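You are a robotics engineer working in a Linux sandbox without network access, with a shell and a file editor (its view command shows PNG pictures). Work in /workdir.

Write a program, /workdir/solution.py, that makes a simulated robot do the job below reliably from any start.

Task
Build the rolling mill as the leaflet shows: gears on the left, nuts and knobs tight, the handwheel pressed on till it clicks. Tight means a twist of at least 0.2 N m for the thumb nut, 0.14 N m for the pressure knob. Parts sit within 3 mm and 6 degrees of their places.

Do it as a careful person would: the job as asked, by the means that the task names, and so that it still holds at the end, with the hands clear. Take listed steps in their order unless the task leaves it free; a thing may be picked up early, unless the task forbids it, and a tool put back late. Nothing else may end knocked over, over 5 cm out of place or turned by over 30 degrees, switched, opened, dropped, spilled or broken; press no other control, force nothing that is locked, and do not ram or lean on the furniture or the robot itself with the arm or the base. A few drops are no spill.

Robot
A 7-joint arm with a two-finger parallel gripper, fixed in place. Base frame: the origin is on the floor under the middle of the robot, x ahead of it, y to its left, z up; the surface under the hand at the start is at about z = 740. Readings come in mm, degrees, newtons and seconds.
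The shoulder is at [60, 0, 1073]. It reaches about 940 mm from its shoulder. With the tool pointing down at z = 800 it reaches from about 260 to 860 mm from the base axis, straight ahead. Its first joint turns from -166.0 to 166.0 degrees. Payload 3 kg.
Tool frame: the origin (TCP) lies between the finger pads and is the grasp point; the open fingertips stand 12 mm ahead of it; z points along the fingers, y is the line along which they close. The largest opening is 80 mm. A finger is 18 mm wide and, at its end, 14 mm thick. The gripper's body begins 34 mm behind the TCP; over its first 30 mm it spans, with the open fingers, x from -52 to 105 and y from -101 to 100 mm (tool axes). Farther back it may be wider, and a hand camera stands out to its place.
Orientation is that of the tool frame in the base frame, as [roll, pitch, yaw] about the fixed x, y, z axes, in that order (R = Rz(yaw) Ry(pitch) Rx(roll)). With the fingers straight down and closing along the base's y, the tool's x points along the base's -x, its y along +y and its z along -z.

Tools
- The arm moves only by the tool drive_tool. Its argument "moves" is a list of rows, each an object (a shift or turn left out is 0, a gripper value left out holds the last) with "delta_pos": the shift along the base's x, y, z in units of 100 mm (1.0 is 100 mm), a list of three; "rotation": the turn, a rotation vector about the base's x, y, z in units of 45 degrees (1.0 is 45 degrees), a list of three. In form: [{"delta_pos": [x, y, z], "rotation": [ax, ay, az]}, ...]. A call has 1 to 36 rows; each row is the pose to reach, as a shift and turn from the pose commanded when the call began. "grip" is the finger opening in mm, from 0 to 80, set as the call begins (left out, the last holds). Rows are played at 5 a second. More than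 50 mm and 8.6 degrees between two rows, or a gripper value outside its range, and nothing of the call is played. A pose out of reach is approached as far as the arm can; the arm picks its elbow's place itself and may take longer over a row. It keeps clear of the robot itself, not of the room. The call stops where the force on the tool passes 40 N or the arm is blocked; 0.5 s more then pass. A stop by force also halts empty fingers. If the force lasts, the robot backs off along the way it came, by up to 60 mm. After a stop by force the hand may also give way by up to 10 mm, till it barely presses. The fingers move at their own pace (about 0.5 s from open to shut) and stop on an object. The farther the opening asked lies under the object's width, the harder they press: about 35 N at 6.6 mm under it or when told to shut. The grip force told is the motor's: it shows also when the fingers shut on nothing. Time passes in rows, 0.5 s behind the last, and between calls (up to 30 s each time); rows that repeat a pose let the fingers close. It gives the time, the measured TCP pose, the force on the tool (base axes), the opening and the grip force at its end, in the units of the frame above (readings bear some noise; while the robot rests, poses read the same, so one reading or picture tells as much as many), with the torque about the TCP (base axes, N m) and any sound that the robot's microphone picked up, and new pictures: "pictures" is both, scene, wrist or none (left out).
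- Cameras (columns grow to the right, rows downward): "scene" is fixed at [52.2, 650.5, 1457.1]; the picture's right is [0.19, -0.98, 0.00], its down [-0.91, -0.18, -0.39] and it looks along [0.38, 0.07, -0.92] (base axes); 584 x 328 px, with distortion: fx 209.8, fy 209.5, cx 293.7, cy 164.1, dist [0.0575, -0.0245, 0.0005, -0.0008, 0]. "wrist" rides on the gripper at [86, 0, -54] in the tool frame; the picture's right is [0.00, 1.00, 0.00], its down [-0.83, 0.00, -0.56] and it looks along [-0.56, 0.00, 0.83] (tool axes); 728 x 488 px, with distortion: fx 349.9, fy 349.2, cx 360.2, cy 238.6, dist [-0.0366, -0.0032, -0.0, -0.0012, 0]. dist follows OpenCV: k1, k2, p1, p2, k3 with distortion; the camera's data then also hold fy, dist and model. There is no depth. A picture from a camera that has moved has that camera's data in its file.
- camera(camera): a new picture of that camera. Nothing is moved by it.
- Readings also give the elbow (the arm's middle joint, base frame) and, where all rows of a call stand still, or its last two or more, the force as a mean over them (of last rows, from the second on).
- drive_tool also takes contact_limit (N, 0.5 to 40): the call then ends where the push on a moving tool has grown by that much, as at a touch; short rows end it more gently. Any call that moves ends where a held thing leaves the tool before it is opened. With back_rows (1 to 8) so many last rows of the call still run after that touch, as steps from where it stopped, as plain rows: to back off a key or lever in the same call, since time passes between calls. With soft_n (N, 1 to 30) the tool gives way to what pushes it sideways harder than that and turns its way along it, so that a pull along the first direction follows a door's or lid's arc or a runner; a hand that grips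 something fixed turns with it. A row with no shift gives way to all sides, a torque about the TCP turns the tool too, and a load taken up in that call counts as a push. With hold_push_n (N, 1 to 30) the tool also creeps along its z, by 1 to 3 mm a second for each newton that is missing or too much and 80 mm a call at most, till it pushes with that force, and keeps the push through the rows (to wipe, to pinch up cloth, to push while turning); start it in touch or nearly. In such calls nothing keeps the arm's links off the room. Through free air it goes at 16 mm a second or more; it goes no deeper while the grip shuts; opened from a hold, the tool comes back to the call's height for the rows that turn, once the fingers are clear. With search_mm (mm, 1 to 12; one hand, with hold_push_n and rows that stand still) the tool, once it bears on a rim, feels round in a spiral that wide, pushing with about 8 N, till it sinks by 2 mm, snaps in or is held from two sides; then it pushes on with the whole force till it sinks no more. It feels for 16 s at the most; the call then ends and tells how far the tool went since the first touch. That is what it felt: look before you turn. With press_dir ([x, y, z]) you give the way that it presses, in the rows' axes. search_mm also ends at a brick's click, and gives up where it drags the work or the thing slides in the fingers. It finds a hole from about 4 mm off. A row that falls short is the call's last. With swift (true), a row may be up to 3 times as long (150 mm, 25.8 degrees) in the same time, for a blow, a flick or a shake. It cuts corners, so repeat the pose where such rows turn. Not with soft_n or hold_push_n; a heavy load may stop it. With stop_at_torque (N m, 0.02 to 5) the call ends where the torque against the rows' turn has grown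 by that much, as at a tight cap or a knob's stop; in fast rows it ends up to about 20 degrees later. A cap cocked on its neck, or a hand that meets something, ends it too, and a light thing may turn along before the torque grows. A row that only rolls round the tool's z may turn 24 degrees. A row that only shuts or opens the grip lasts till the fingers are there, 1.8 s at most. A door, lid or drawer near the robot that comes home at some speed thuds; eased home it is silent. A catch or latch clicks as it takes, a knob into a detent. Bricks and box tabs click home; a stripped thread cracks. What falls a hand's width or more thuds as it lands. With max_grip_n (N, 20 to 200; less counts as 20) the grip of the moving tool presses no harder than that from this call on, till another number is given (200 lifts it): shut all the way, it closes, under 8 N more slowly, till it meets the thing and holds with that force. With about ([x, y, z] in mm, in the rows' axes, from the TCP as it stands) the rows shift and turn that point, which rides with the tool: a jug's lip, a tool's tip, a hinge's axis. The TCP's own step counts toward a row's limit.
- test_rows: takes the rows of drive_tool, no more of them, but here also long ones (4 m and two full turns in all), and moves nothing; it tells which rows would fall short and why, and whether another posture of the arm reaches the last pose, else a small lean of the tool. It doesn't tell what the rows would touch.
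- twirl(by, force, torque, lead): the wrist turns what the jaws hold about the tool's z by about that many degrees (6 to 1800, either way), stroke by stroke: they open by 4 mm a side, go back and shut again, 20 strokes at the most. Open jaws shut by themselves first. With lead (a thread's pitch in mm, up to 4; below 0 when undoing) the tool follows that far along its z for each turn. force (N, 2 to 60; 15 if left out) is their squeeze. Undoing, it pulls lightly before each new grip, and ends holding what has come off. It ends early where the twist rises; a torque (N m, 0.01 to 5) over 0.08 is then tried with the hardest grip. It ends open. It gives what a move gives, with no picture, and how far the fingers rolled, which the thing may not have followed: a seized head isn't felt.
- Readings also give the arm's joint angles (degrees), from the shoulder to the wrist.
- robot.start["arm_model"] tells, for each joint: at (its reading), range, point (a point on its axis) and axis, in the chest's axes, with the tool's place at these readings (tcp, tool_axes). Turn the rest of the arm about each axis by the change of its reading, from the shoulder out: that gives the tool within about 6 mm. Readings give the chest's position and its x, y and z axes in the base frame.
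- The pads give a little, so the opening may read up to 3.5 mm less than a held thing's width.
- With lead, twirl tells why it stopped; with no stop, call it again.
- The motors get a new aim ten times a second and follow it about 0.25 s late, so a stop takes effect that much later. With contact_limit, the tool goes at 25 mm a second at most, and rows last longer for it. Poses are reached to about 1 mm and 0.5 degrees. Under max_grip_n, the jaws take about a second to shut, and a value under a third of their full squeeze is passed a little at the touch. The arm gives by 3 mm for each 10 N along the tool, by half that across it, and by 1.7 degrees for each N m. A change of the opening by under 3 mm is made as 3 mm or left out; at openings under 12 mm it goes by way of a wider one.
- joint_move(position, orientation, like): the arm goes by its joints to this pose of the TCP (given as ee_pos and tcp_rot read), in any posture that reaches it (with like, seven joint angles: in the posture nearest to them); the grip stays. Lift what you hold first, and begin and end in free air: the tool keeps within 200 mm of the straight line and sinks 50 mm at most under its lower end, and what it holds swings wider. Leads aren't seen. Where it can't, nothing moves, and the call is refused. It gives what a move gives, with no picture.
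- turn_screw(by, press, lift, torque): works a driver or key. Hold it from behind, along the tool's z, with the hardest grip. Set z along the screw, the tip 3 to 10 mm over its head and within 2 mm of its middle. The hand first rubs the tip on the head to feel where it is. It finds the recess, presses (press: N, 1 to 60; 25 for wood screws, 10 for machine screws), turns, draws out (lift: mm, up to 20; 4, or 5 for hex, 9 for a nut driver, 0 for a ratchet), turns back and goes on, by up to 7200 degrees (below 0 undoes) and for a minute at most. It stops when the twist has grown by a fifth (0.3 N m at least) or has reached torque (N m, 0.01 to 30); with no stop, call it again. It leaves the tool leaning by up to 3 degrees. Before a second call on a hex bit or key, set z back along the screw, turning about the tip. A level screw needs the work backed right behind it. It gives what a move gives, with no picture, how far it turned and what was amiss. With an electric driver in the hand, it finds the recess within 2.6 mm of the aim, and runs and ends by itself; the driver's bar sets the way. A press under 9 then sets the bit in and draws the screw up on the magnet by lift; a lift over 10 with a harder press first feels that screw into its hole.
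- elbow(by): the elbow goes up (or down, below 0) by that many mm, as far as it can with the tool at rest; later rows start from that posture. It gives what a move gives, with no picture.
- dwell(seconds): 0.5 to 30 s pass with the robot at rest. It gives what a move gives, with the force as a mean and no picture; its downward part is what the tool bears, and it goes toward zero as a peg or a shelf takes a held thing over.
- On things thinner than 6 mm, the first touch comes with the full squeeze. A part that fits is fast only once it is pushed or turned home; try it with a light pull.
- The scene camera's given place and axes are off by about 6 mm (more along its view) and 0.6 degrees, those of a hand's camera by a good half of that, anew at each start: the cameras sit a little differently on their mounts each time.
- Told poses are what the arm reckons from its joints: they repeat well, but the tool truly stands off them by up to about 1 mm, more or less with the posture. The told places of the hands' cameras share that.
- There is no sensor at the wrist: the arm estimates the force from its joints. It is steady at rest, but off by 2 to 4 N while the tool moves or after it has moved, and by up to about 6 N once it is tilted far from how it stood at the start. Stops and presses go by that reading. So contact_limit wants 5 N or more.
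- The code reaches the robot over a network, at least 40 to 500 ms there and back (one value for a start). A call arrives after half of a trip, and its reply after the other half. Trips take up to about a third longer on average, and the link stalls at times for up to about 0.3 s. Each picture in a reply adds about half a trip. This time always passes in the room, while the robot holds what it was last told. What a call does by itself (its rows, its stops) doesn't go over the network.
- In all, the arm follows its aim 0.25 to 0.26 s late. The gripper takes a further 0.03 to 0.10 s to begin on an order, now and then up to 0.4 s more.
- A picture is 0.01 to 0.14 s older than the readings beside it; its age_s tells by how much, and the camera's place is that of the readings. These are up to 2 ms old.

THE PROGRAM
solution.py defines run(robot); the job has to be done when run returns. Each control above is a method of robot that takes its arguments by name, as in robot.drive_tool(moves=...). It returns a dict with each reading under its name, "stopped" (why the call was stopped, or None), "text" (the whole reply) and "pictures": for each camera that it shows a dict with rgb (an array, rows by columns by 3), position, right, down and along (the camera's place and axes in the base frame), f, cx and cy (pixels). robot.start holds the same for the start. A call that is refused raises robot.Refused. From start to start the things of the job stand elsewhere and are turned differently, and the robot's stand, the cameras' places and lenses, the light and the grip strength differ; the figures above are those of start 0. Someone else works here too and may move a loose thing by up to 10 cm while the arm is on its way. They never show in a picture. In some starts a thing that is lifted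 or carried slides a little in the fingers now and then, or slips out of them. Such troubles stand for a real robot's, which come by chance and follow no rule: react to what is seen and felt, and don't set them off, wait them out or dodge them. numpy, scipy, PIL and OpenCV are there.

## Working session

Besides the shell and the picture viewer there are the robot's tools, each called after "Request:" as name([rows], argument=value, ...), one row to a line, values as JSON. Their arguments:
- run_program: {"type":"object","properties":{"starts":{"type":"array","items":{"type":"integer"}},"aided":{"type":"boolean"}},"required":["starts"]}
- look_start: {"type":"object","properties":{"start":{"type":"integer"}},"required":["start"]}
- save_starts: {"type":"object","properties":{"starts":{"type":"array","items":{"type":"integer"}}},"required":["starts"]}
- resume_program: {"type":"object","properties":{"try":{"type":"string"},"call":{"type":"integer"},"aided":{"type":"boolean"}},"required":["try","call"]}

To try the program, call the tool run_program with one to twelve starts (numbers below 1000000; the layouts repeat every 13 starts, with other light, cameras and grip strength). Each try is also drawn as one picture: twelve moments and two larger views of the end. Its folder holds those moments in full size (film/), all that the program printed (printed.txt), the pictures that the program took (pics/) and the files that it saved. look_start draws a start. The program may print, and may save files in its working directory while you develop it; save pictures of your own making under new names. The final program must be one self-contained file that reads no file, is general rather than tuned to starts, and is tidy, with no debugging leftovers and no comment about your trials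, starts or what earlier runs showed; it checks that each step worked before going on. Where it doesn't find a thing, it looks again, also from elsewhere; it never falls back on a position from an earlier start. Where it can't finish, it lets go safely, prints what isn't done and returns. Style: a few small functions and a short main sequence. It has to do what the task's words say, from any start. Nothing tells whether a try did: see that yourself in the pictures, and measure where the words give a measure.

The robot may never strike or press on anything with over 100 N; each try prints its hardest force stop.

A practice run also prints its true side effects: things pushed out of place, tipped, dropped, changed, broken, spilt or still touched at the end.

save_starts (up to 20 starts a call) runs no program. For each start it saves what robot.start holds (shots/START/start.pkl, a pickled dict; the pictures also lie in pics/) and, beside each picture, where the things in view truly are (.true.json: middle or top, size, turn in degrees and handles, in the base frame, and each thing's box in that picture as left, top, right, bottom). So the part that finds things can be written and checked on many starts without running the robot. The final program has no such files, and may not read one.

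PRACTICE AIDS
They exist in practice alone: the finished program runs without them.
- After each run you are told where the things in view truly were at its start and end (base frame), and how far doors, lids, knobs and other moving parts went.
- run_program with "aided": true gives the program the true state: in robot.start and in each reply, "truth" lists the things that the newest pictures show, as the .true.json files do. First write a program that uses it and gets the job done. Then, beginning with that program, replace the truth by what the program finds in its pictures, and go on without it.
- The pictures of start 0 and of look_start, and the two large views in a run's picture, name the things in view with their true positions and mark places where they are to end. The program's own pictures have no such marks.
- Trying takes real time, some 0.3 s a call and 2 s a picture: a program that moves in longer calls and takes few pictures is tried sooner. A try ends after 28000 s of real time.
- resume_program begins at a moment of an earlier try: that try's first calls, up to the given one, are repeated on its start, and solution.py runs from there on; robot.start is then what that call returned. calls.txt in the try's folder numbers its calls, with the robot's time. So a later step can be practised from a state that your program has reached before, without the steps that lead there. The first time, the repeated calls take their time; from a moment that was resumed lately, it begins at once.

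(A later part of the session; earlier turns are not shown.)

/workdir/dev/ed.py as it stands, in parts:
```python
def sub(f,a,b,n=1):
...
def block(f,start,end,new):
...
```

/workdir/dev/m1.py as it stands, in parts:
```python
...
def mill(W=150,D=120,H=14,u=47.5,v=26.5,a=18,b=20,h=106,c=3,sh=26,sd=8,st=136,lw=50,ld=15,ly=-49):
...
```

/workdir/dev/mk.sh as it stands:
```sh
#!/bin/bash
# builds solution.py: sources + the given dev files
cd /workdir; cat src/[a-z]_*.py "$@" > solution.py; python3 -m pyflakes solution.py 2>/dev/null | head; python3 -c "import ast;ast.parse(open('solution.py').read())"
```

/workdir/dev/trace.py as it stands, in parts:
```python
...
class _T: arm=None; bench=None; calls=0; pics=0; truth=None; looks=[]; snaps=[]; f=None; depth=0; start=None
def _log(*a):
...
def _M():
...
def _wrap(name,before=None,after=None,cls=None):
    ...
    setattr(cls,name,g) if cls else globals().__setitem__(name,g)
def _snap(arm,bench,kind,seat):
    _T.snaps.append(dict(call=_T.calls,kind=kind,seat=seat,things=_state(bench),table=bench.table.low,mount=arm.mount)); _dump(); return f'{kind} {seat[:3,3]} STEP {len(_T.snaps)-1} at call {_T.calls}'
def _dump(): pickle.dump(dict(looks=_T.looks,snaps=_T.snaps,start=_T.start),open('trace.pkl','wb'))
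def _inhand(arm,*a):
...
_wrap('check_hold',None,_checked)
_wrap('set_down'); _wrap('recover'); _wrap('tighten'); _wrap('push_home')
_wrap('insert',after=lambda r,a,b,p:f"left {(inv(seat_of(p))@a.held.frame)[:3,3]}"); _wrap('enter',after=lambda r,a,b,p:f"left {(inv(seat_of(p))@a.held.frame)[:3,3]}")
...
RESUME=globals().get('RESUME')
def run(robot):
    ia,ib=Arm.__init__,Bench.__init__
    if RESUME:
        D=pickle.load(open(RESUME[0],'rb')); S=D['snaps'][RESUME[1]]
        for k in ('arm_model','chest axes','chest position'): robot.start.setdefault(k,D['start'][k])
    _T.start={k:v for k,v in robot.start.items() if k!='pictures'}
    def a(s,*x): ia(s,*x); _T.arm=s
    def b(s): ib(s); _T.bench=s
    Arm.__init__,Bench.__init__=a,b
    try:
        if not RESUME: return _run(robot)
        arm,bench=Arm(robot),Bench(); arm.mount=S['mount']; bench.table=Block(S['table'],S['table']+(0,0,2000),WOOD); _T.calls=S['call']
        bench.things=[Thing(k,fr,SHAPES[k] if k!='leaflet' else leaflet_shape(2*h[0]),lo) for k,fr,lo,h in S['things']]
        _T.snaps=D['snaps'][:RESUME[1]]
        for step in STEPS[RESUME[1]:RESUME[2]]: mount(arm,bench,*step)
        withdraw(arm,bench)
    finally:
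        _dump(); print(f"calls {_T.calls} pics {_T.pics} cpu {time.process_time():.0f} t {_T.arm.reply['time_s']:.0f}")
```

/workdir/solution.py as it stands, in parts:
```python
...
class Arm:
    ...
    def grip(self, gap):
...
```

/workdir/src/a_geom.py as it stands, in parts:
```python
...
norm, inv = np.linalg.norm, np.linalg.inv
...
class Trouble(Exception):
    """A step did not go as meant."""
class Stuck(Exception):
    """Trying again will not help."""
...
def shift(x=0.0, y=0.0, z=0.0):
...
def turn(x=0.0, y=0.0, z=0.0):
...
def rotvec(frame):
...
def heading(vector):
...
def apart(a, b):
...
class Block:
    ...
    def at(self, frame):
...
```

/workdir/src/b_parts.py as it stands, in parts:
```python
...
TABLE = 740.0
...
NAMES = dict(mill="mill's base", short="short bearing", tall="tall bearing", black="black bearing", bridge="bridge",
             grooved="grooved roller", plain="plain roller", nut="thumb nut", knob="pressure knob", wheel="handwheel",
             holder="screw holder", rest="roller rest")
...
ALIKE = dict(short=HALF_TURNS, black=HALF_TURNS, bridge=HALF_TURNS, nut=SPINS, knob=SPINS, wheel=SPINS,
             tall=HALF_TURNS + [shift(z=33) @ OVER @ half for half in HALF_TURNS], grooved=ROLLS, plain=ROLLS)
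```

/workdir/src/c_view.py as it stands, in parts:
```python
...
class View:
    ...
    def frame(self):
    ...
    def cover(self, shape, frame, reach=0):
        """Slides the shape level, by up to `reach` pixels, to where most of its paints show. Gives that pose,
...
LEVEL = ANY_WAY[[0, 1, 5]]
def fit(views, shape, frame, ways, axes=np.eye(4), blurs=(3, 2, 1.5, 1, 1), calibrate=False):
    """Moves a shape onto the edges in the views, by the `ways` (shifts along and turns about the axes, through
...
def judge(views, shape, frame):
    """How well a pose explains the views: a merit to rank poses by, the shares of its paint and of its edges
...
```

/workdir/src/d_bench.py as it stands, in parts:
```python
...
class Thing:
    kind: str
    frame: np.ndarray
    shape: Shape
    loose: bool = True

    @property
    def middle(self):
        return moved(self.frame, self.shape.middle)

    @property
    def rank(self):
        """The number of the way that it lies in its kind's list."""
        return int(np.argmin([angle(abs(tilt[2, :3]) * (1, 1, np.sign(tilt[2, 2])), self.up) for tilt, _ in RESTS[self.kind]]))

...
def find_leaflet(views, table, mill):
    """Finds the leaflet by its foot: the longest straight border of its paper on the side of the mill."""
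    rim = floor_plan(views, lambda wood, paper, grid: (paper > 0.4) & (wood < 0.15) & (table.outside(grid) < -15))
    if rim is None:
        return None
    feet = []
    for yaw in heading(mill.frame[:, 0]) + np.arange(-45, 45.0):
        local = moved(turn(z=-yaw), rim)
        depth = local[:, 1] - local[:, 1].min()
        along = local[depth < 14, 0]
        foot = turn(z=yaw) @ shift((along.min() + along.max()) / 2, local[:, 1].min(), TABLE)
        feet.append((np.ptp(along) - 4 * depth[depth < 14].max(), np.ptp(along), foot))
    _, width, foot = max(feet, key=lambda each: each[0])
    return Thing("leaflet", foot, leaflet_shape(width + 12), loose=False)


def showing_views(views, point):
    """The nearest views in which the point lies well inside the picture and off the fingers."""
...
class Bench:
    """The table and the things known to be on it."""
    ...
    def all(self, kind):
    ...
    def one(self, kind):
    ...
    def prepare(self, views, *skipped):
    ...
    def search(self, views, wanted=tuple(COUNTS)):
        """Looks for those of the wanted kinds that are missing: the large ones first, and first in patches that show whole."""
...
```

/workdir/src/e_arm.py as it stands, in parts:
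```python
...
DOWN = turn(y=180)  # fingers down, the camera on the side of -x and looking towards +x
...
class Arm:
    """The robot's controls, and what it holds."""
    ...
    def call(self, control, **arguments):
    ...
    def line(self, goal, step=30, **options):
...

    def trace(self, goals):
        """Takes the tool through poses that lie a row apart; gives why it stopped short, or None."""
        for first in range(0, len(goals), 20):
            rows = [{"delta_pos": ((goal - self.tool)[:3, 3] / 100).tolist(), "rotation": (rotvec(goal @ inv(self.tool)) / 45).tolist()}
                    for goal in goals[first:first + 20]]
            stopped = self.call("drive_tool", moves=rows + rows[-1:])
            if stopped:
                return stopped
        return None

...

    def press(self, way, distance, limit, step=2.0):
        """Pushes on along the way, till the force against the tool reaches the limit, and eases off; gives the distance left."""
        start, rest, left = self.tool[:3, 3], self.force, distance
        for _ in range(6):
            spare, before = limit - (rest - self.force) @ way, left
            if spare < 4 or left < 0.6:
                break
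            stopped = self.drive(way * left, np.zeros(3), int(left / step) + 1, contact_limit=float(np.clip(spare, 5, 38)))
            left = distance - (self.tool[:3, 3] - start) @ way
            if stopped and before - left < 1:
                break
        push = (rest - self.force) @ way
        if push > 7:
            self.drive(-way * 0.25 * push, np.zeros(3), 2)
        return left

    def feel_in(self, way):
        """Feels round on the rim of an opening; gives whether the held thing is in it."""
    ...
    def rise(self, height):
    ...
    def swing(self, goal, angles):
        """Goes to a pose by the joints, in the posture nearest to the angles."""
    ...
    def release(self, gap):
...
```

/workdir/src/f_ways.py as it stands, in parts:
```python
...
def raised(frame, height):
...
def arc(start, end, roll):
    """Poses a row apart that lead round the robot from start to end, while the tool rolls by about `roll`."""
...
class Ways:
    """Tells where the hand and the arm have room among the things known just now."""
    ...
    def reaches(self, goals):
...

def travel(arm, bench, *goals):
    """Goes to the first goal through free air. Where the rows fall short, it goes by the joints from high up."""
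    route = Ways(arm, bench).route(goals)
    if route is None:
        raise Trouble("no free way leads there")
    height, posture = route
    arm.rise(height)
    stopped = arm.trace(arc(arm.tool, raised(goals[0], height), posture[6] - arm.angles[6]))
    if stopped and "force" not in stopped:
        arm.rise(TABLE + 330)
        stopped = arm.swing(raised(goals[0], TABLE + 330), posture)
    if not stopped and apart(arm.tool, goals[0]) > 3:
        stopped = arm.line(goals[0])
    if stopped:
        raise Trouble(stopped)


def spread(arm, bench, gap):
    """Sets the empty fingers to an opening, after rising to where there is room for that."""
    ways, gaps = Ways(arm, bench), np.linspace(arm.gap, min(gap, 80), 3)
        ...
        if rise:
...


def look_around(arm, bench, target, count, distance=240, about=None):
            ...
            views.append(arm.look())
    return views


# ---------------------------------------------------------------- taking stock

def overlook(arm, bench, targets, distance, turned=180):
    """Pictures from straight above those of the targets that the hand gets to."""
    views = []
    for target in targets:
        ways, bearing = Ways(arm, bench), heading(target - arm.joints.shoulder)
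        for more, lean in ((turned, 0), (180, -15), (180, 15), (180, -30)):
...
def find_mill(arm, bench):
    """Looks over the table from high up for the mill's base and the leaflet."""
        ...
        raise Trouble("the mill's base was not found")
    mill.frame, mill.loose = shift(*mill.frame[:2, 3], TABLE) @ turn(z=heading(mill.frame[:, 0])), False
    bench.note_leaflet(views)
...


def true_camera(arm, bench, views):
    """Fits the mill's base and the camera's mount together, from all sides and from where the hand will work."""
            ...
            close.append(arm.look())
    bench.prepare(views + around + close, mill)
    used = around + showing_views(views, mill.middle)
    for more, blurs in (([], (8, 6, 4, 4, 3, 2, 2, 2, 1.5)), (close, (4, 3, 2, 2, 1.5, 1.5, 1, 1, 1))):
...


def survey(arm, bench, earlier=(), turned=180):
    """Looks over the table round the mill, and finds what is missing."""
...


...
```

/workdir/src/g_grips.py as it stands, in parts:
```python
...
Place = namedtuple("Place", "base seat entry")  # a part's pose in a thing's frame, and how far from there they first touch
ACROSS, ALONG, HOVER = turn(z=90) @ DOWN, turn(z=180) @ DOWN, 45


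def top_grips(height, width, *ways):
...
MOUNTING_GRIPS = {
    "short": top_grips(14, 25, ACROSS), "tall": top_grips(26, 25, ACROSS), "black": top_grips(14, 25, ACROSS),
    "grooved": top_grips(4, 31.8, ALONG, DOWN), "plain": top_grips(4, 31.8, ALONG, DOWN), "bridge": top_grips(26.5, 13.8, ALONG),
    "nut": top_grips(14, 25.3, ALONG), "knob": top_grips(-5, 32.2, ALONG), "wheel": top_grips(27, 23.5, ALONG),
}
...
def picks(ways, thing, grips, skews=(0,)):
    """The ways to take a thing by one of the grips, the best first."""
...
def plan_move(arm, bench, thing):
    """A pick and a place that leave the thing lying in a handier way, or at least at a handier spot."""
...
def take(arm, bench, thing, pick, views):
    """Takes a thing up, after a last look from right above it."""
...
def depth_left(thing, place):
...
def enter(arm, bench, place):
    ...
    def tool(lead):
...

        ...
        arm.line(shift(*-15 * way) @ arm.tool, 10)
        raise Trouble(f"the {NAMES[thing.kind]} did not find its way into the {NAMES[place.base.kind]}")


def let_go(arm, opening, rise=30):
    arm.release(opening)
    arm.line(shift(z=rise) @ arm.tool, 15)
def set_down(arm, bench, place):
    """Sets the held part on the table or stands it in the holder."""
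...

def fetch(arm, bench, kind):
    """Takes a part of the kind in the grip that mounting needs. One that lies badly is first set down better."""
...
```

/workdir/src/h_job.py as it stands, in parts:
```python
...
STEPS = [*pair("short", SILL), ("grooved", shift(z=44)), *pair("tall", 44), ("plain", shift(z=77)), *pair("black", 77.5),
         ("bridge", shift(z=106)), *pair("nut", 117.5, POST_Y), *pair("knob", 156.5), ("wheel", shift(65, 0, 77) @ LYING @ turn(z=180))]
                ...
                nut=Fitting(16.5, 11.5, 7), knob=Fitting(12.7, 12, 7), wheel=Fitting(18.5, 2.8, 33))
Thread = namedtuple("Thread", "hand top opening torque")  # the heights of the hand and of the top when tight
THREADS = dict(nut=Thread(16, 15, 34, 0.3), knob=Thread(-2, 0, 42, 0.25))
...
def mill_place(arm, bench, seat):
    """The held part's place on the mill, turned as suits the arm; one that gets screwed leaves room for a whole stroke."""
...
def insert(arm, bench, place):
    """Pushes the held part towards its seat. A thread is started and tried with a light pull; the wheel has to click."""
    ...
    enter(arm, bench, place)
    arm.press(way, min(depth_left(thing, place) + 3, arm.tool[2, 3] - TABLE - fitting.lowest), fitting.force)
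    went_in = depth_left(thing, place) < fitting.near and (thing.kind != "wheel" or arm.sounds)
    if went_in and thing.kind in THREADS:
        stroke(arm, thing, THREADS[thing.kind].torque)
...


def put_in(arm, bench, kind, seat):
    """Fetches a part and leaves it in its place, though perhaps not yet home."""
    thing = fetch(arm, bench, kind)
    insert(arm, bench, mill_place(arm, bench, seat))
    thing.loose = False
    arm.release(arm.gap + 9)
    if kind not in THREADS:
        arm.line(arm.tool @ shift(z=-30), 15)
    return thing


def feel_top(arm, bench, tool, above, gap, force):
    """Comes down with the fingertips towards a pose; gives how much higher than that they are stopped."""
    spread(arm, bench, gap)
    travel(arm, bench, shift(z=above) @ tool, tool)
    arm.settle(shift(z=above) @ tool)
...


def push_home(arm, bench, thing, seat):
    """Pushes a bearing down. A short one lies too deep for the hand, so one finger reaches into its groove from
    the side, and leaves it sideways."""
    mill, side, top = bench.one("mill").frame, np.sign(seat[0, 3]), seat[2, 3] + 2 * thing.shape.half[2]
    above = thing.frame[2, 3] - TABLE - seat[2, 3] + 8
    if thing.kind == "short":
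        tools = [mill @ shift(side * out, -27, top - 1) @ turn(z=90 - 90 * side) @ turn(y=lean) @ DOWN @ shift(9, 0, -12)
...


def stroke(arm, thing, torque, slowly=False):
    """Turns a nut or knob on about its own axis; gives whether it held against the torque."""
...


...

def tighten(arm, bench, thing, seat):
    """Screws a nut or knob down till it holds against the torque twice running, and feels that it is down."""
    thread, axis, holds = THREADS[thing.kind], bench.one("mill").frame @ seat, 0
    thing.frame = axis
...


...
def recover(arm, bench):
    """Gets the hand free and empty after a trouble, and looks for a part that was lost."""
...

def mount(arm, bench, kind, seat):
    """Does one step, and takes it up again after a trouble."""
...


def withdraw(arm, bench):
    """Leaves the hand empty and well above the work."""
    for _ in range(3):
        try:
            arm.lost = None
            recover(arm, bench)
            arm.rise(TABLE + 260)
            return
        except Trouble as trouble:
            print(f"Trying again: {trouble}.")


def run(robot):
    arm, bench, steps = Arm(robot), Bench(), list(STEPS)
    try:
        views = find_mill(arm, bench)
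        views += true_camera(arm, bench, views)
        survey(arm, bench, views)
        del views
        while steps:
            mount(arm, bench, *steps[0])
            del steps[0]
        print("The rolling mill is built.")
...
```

```bash
cd /workdir; cat dev/ed.py; cp -r src old/src_032; cat > /tmp/e4.py <<'EOF'
exec(open('/workdir/dev/ed.py').read())
import re
def rep(f,a,b):
    p=f'/workdir/src/{f}'; s=open(p).read(); assert s.count(a)==1,(f,a,s.count(a)); open(p,'w').write(s.replace(a,b))
def between(f,a,z,b):
    p=f'/workdir/src/{f}'; s=open(p).read(); i=s.index(a); j=s.index(z,i+1); open(p,'w').write(s[:i]+b+s[j:])
between('e_arm.py','    def trace(','    def press(','''    def at(self, goal, within):
        return apart(goal, self.tool) < within and norm(rotvec(goal @ inv(self.tool))) < 0.8 * within

    def trace(self, goals):
        """Takes the tool through poses that lie a row apart; gives whether it got through."""
        for first in range(0, len(goals), 20):
            stretch = goals[max(first - 1, 0):first + 20]
            rows = [{"delta_pos": ((goal - self.tool)[:3, 3] / 100).tolist(), "rotation": (rotvec(goal @ inv(self.tool)) / 45).tolist()}
                    for goal in stretch]
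            stopped = self.call("drive_tool", moves=rows + rows[-1:])
            if "force" in (stopped or ""):
                raise Trouble(stopped)
            if not self.at(stretch[-1], 6):
                return False
        return True

    def settle(self, goal, step=30):
        """Moves straight to the goal and takes out what is left of the miss."""
        for _ in range(2):
            stopped = not self.at(goal, 0.5) and self.line(goal, step)
            if stopped:
                raise Trouble(stopped)
        if not self.at(goal, 4):
            raise Trouble("the arm falls short")

''')
between('f_ways.py','def travel(','def spread(','''def unwind(arm, roll):
    """Brings the arm by its joints into a plain posture high above the table, with the last joint near `roll`."""
    arm.rise(TABLE + 330)
    bearing = np.clip(heading(arm.tool[:3, 3] - arm.joints.shoulder), -45, 75)
    home = shift(*arm.joints.shoulder[:2]) @ turn(z=bearing) @ shift(480, 0, TABLE + 370) @ turn(z=-np.clip(roll, -170, 80)) @ DOWN
    if arm.tool[2, 3] < TABLE + 240 or arm.swing(home, arm.joints.posture([home])[0]):
        raise Trouble("the arm could not be unwound")


def travel(arm, bench, *goals):
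    """Goes to the first goal through free air. An arm whose elbow has strayed, or which falls short, is unwound."""
    def route():
        found = Ways(arm, bench).route(goals)
        if found is None:
            raise Trouble("no free way leads there")
        return found

    height, posture = route()
    for wound in (abs(arm.angles[2]) > 80, True):
        if wound:
            unwind(arm, posture[6])
            height, posture = route()
        arm.rise(height)
        if arm.trace(arc(arm.tool, raised(goals[0], height), posture[6] - arm.angles[6])):
            stopped = not arm.at(goals[0], 3) and arm.line(goals[0])
            if stopped:
                raise Trouble(stopped)
            if arm.at(goals[0], 5):
                return
    raise Trouble("the arm falls short")


''')
between('f_ways.py','    used = around + showing','def survey(','''    mill.frame = np.mean([view.cover(mill.shape, mill.frame, 30)[0] for view in around], 0)
    used = around + showing_views(views, mill.middle)
    for more, blurs in (([], (10, 8, 8, 6, 6, 6, 4, 4, 3, 2, 2, 2)), (close, (6, 4, 4, 3, 3, 2, 2, 1.5, 1.5, 1, 1, 1))):
        for view in more:
            view.mount = around[0].mount
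        mill.frame = fit(used + more, mill.shape, mill.frame, LEVEL, blurs=blurs, calibrate=True)
    if judge(around, mill.shape, mill.frame).edges < 0.45:
        raise Trouble("the camera could not be trued on the mill's base")
    arm.mount = around[0].mount
    for view in views:
        view.mount = arm.mount
    return around


''')
rep('f_ways.py','''    bench.prepare(views + around + close, mill)
''','''    if len(around) < 3:
        raise Trouble("the hand does not get round the mill's base")
    bench.prepare(views + around + close, mill)
''')
rep('f_ways.py','''    return views


def locate(''','''    return views


def take_stock(arm, bench):
    bench.things = []
    views = find_mill(arm, bench)
    survey(arm, bench, views + true_camera(arm, bench, views))


def locate(''')
rep('g_grips.py','''        raise Trouble(f"the {NAMES[thing.kind]} did not find its way into the {NAMES[place.base.kind]}")
''','''        raise Trouble(f"the {NAMES[thing.kind]} did not find its way into the {NAMES[place.base.kind]}")
    lined_up = tool(depth_left(thing, place))
    if apart(lined_up, arm.tool) > 3.5:
        arm.line(lined_up, 2)
''')
rep('h_job.py','''    arm.press(way, min(depth_left(thing, place) + 3, arm.tool[2, 3] - TABLE - fitting.lowest), fitting.force)
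    went_in = depth_left(thing, place) < fitting.near and (thing.kind != "wheel" or arm.sounds)
''','''    for may_feel in (True, False):
        arm.press(way, min(depth_left(thing, place) + 6, arm.tool[2, 3] - TABLE - fitting.lowest), fitting.force)
        went_in = depth_left(thing, place) < fitting.near and (thing.kind != "wheel" or arm.sounds)
        if went_in or not (may_feel and arm.feel_in(way)):
            break
''')
between('h_job.py','def mount(','def withdraw(','''def persist(arm, bench, action, failure):
    """Does something, and takes it up again after a trouble."""
    for attempt in range(8):
        try:
            if attempt:
                recover(arm, bench)
            return action()
        except Trouble as trouble:
            print(f"Trying again: {trouble}.")
    raise Stuck(failure)


def mount(arm, bench, kind, seat):
    """Does one of the leaflet's steps, or what is left of it."""
    thing = next((thing for thing in bench.all(kind) if thing.seat is seat), None) or put_in(arm, bench, kind, seat)
    if kind in THREADS:
        tighten(arm, bench, thing)
    elif kind in ("short", "tall", "black"):
        push_home(arm, bench, thing)


''')
s=open('/workdir/src/h_job.py').read(); s=s[:s.index('def withdraw(')]+'''def withdraw(arm, bench):
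    """Leaves the hand empty and well above the work."""
    arm.lost = None
    recover(arm, bench)
    arm.rise(TABLE + 260)


def run(robot):
    arm, bench, steps = Arm(robot), Bench(), list(STEPS)
    try:
        persist(arm, bench, lambda: take_stock(arm, bench), "the mill's base could not be made out")
        for kind, seat in STEPS:
            persist(arm, bench, lambda: mount(arm, bench, kind, seat), f"the {NAMES[kind]} could not be mounted")
            del steps[0]
        print("The rolling mill is built.")
    except Stuck as reason:
        print(f"Stopped: {reason}. Not mounted: {', '.join(NAMES[kind] for kind, _ in steps)}.")
    try:
        persist(arm, bench, lambda: withdraw(arm, bench), "the hand could not be freed")
    except Stuck as reason:
        print(f"Stopped: {reason}.")
'''
open('/workdir/src/h_job.py','w').write(s)
rep('h_job.py','    thing.loose = False\n','    thing.seat = seat\n')
rep('h_job.py','def push_home(arm, bench, thing, seat):','def push_home(arm, bench, thing):')
rep('h_job.py','''    mill, side, top = bench.one("mill").frame, np.sign(seat[0, 3]), seat[2, 3] + 2 * thing.shape.half[2]
    above = thing.frame[2, 3] - TABLE - seat[2, 3] + 8
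''','''    mill, seat = bench.one("mill").frame, thing.seat
    side, top, above = np.sign(seat[0, 3]), seat[2, 3] + 2 * thing.shape.half[2], thing.frame[2, 3] - TABLE - seat[2, 3] + 8
''')
rep('h_job.py','def tighten(arm, bench, thing, seat):','def tighten(arm, bench, thing):')
rep('h_job.py','bench.one("mill").frame @ seat, 0','bench.one("mill").frame @ thing.seat, 0')
rep('d_bench.py','''    loose: bool = True

''','''    seat: np.ndarray = None  # its place in the mill, once it has been put there

    @property
    def loose(self):
        return self.seat is None and self.kind not in ("mill", "leaflet")

''')
rep('d_bench.py',', loose=False)',')')
rep('f_ways.py','mill.frame, mill.loose = shift(*mill.frame[:2, 3], TABLE) @ turn(z=heading(mill.frame[:, 0])), False','mill.frame = shift(*mill.frame[:2, 3], TABLE) @ turn(z=heading(mill.frame[:, 0]))')
EOF
python3 /tmp/e4.py; grep -n 'loose' src/*.py | cut -c1-150; sed -i 's/2\*h\[0\]),lo)/2*h[0]),None if lo else np.eye(4))/' dev/*.py
```

```text
def sub(f,a,b,n=1):
    p='/workdir/src/'+f if '/' not in f else f; s=open(p).read()
    assert s.count(a)==n,(f,a[:60],s.count(a)); open(p,'w').write(s.replace(a,b))
def block(f,start,end,new):
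    p='/workdir/src/'+f if '/' not in f else f; s=open(p).read()
    assert s.count(start)==1,(f,start,s.count(start)); i=s.index(start); j=s.index(end,i+1) if end else len(s); open(p,'w').write(s[:i]+new+s[j:])
src/d_bench.py:13:    def loose(self):
src/d_bench.py:157:    def loose(self, *kinds):
src/d_bench.py:158:        return [thing for thing in self.things if thing.loose and (thing.kind in kinds or not kinds)]
src/d_bench.py:203:        """Drops the loose things that the views show to be gone, and looks for what is missing."""
src/d_bench.py:204:        self.prepare(views, *self.loose("rest", "holder", *ALIKE))
src/d_bench.py:205:        for thing in self.loose():
src/f_ways.py:231:    """A loose part of the kind, as it shows from near by just now, and those views."""
src/f_ways.py:235:        doubtful = [thing for thing in bench.loose(*lookalikes(kind)) if len(bench.all(thing.kind)) > COUNTS[thing.kind]]
src/f_ways.py:236:        known = sorted(bench.loose(kind), key=lambda thing: (not thing.perched, thing.rank, apart(thing.frame, mill.frame))) or doub
```

```bash
cd /workdir; cat > /tmp/e5.py <<'EOF'
exec(open('/workdir/dev/ed.py').read())
block('g_grips.py','def fetch(',None,'''def in_line(thing, seat):
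    """Whether a part already stands in the guides that lead down to the seat."""
    misses = [inv(seat) @ thing.frame @ alike for alike in ALIKE[thing.kind]]
    return any(norm(miss[:2, 3]) < 3 and miss[2, 3] < GUIDED.get(thing.kind, -np.inf) and norm(rotvec(miss)) < 8 for miss in misses)


def fetch(arm, bench, kind, seat):
    """Takes a part of the kind in the grip that mounting needs. One that lies badly is first set down better,
    and one that has fallen into its guides is left there."""
    for _ in range(6):
        thing, views = locate(arm, bench, kind)
        if in_line(thing, bench.one("mill").frame @ seat):
            return thing
        pick = next(picks(Ways(arm, bench), thing, MOUNTING_GRIPS[kind]), None) if thing.rank == 0 else None
        if pick:
            take(arm, bench, thing, pick, views)
            return thing
        if kind == "knob":
            locate(arm, bench, "holder")
        pick, place = plan_move(arm, bench, thing)
        take(arm, bench, thing, pick, views)
        set_down(arm, bench, place)
    raise Trouble(f"the {NAMES[kind]} could not be set down handily")
''')
sub('g_grips.py','''ACROSS, ALONG, HOVER = turn(z=90) @ DOWN, turn(z=180) @ DOWN, 45
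''','''ACROSS, ALONG, HOVER = turn(z=90) @ DOWN, turn(z=180) @ DOWN, 45
GUIDED = dict(short=73, tall=55, black=22, grooved=9, plain=9, bridge=15)  # up to how far over its seat a part is in its guides
''')
block('h_job.py','def put_in(','def feel_top(','''def put_in(arm, bench, kind, seat):
    """Fetches a part and leaves it in its place, though perhaps not yet home."""
    thing = fetch(arm, bench, kind, seat)
    if not arm.held:
        thing.seat = seat
        return thing
    insert(arm, bench, mill_place(arm, bench, seat))
    thing.seat = seat
    arm.release(arm.gap + 9)
    if kind not in THREADS:
        arm.line(arm.tool @ shift(z=-30), 15)
    return thing


''')
block('h_job.py','def push_home(','def stroke(','''def push_home(arm, bench, thing):
    """Pushes a part down with the fingertips and feels that it is home. A short bearing lies too deep for the hand,
    so one finger reaches into its groove from the side, and leaves it sideways."""
    mill, seat = bench.one("mill").frame, thing.seat
    side, top, above = np.sign(seat[0, 3]), seat[2, 3] + TOPS[thing.kind], thing.frame[2, 3] - TABLE - seat[2, 3] + 8
    if thing.kind == "short":
        tools = [mill @ shift(side * out, -27, top - 1) @ turn(z=90 - 90 * side) @ turn(y=lean) @ DOWN @ shift(9, 0, -12)
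                 for lean, out in ((45, 47.5), (40, 50.4), (35, 55), (30, 59.7))]
        tool = next((tool for tool in tools if Ways(arm, bench).reaches([shift(z=110) @ tool, tool])), tools[-1])
        high = feel_top(arm, bench, tool, above + 2, 40, 32)
        arm.line(shift(*mill[:3, :3] @ (side * 24, 0, 6)) @ arm.tool, 6)
    else:
        way, force = (ACROSS, 32) if side else (ALONG, 15)
        high = feel_top(arm, bench, mill @ shift(seat[0, 3], 0, top + 12) @ way, above, 0, force)
    thing.frame = mill @ shift(z=max(high, 0)) @ seat
    if high < (-9 if side else -5):
        arm.lost = thing
        raise Trouble(f"the {NAMES[thing.kind]} is not in its place")
    if high > 3:
        raise Trouble(f"the {NAMES[thing.kind]} stays {high:.0f} mm above its seat")


''')
sub('h_job.py','''    elif kind in ("short", "tall", "black"):''','''    elif kind in TOPS:''')
sub('h_job.py','''Thread = namedtuple''','''TOPS = dict(short=18, tall=33, black=28, grooved=16, plain=16, bridge=31.5)  # the heights at which parts are pushed home
Thread = namedtuple''')
sub('/workdir/dev/trace.py','''def _snap(arm,bench,kind,seat):
''','''def _snap(arm,bench,kind,seat):
    if _T.snaps and _T.snaps[-1]['seat'] is seat: return kind+' again'
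''')
sub('/workdir/dev/trace.py','''for step in STEPS[RESUME[1]:RESUME[2]]: mount(arm,bench,*step)''','''for step in STEPS[RESUME[1]:RESUME[2]]: persist(arm,bench,lambda:mount(arm,bench,*step),'x')''')
sub('/workdir/dev/trace.py','''_wrap('set_down');''','''_wrap('unwind'); _wrap('set_down');''')
EOF
python3 /tmp/e5.py; grep -h '< feel_top' -B0 runs/032*/log.txt | wc -l; python3 - <<'EOF'
import re,glob,collections
out=collections.defaultdict(list)
for f in sorted(glob.glob('/workdir/runs/03[12]*/log.txt')):
    for l in open(f):
        m=re.search(r'> mount (\w+)',l)
        if m: k=m[1]
        m=re.search(r'< feel_top high (\S+)',l)
        if m: out[k].append(float(m[1]))
for k,v in out.items(): print(k,sorted(v))
EOF
```

```text
187
short [-5.5, -4.5, -4.5, -4.2, -4.1, -3.9, -3.8, -3.8, -3.8, -3.8, -3.7, -3.7, -3.6, -3.6, -3.6, -3.6, -3.5, -3.4, -3.3, -3.3, -3.2, -3.1, -3.0, -1.4, -1.3, -1.1, -0.9, -0.9, -0.9, -0.7, -0.6, -0.6, -0.3, -0.3, 0.1, 0.2, 18.2, 18.2, 18.4, 19.8, 20.7]
tall [-0.8, -0.5, -0.3, -0.3, -0.3, -0.2, -0.1, -0.1, -0.1, -0.0, 0.1, 0.2, 0.3, 0.3, 0.3, 0.3, 0.3, 0.4, 0.5, 0.5, 0.5, 0.5, 0.7, 0.7, 0.7, 0.7, 0.7, 0.8, 0.8, 0.8, 0.9, 0.9, 1.0, 1.0, 1.3]
black [-2.8, -0.9, -0.9, -0.6, -0.6, -0.6, -0.6, -0.6, -0.5, -0.5, -0.4, -0.4, -0.4, -0.4, -0.2, -0.2, -0.2, -0.2, -0.1, -0.1, -0.1, -0.1, 0.0, 0.0, 0.1, 0.1, 0.2, 0.5, 0.6, 0.9]
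nut [-0.5, 0.0, 0.1, 0.2, 0.4, 0.5, 0.5, 0.5, 0.5, 0.6, 0.7, 0.7, 0.8, 0.8, 0.9, 1.0, 1.0, 1.0, 1.0, 1.0, 1.0, 1.0, 1.0, 1.0, 1.1, 1.3, 1.3, 1.3, 1.4, 1.5]
knob [0.1, 0.5, 0.5, 0.5, 0.6, 0.6, 0.7, 0.7, 0.8, 0.8, 0.9, 0.9, 0.9, 0.9, 1.0, 1.0, 1.1, 1.1, 1.1, 1.1, 1.2, 1.2, 1.2, 1.2, 1.2, 1.3, 1.3, 1.3, 1.5, 2.0]
```

```bash
cd /workdir; for f in runs/03[12]*/log.txt; do awk -v f=${f:5:11} '/> mount /{g=($3=="short")} g&&/< feel_top/{match(prev,/\[[^]]*\] t[0-9]+/); s=substr(prev,RSTART,RLENGTH); gsub(/ +/," ",s); printf "%s %s %s; ",f,$4,s} {prev=$0}' $f; done | sed 's/; /\n/g' | awk '$2>-2' | cut -c1-70
```

```text
031_start32 0.2 [ 50.3 -28.7 58.3] t45
031_start32 0.1 [-51.6 -28.9 58.6] t45
031_start37 20.7 [-53.7 -29.7 78.2] t45
031_start37 19.8 [-53.3 -29.8 77.3] t46
031_start37 18.2 [-51.9 -30. 76.9] t46
031_start37 18.4 [-52.7 -29.2 76.2] t45
031_start37 18.2 [-53.1 -29.6 76. ] t46
032_start40 -0.9 [ 49.5 -26.5 57.5] t45
032_start40 -0.3 [-51.2 -25.5 57.5] t46
032_start42 -0.6 [-51.7 -25.4 57.4] t45
032_start43 -0.6 [ 50.2 -26.4 58. ] t45
032_start43 -1.1 [-50.3 -26.4 58.5] t45
032_start44 -1.4 [ 50.2 -26.4 57.8] t45
032_start45 -1.3 [ 50.2 -26.1 57.3] t45
032_start45 -0.3 [-50.6 -26.3 57.7] t45
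032_start47 -0.7 [ 50.6 -25.9 58.3] t45
032_start47 -0.9 [-50.1 -26.7 57.2] t45
032_start50 -0.9 [-50.4 -26.5 57.2] t45
```

```bash
cd /workdir; cat > dev/drop.py <<'EOF'


# ---- dev only: lets parts fall by opening the fingers, to practise the recovery
_D=dict(plan=None,armed=None,rng=None)
def _fall(arm):
    _D['armed']=None; _log('DROP at',(inv(_M())@arm.tool)[:3,3]); _T.calls+=1
    arm.robot.drive_tool(moves=[{}]*3,grip=min(80,arm.gap+7)); arm.grip(0); _log('DROP FAILED')
_enter0,_check0,_trace0,_run0=enter,check_hold,Arm.trace,run
def enter(arm,bench,place):
    step=len(_T.snaps)-1
    if place.base.kind=='mill' and _D['plan'].get(step): _D['armed']=_D['plan'][step].pop(0)
    return _enter0(arm,bench,place)
def check_hold(arm,bench,view):
    if _D['armed'] and arm.held: _fall(arm)
    return _check0(arm,bench,view)
def _trace(self,goals):
    if _D['armed'] and _D['armed']<1 and self.held:
        _trace0(self,goals[:max(1,int(len(goals)*_D['armed']))]); _fall(self)
    return _trace0(self,goals)
Arm.trace=_trace
def run(robot):
    seed=int(sum(robot.start['ee_pos'])*10); rng=np.random.default_rng(seed)
    a,b=GROUPS[seed%len(GROUPS)]
    _D['plan']={s:[1 if rng.random()<HOVERP else rng.uniform(.5,1)] for s in range(a,b) if rng.random()<DROPP or s==13}
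    _log('PLAN',_D['plan']); del STEPS[b:]
    _run0(robot)
EOF
echo 'GROUPS=[(0,6),(5,11),(9,14)]; DROPP=.7; HOVERP=.35' > dev/cfg.py; dev/mk.sh dev/trace.py dev/cfg.py dev/drop.py; export OMP_NUM_THREADS=1; python3 -c "
import runpy; runpy.run_path('solution.py')"; timeout 100 python3 dev/s1.py 031_start33 115,116,117; rm -f log.txt
```

```text
missing ['wheel']
missing [] 1.1167092323303223
wheel [104.15  -1.12  41.41] 1 False (array([ 0.83,  0.53, -0.59]), 90, np.float64(90.0))
```

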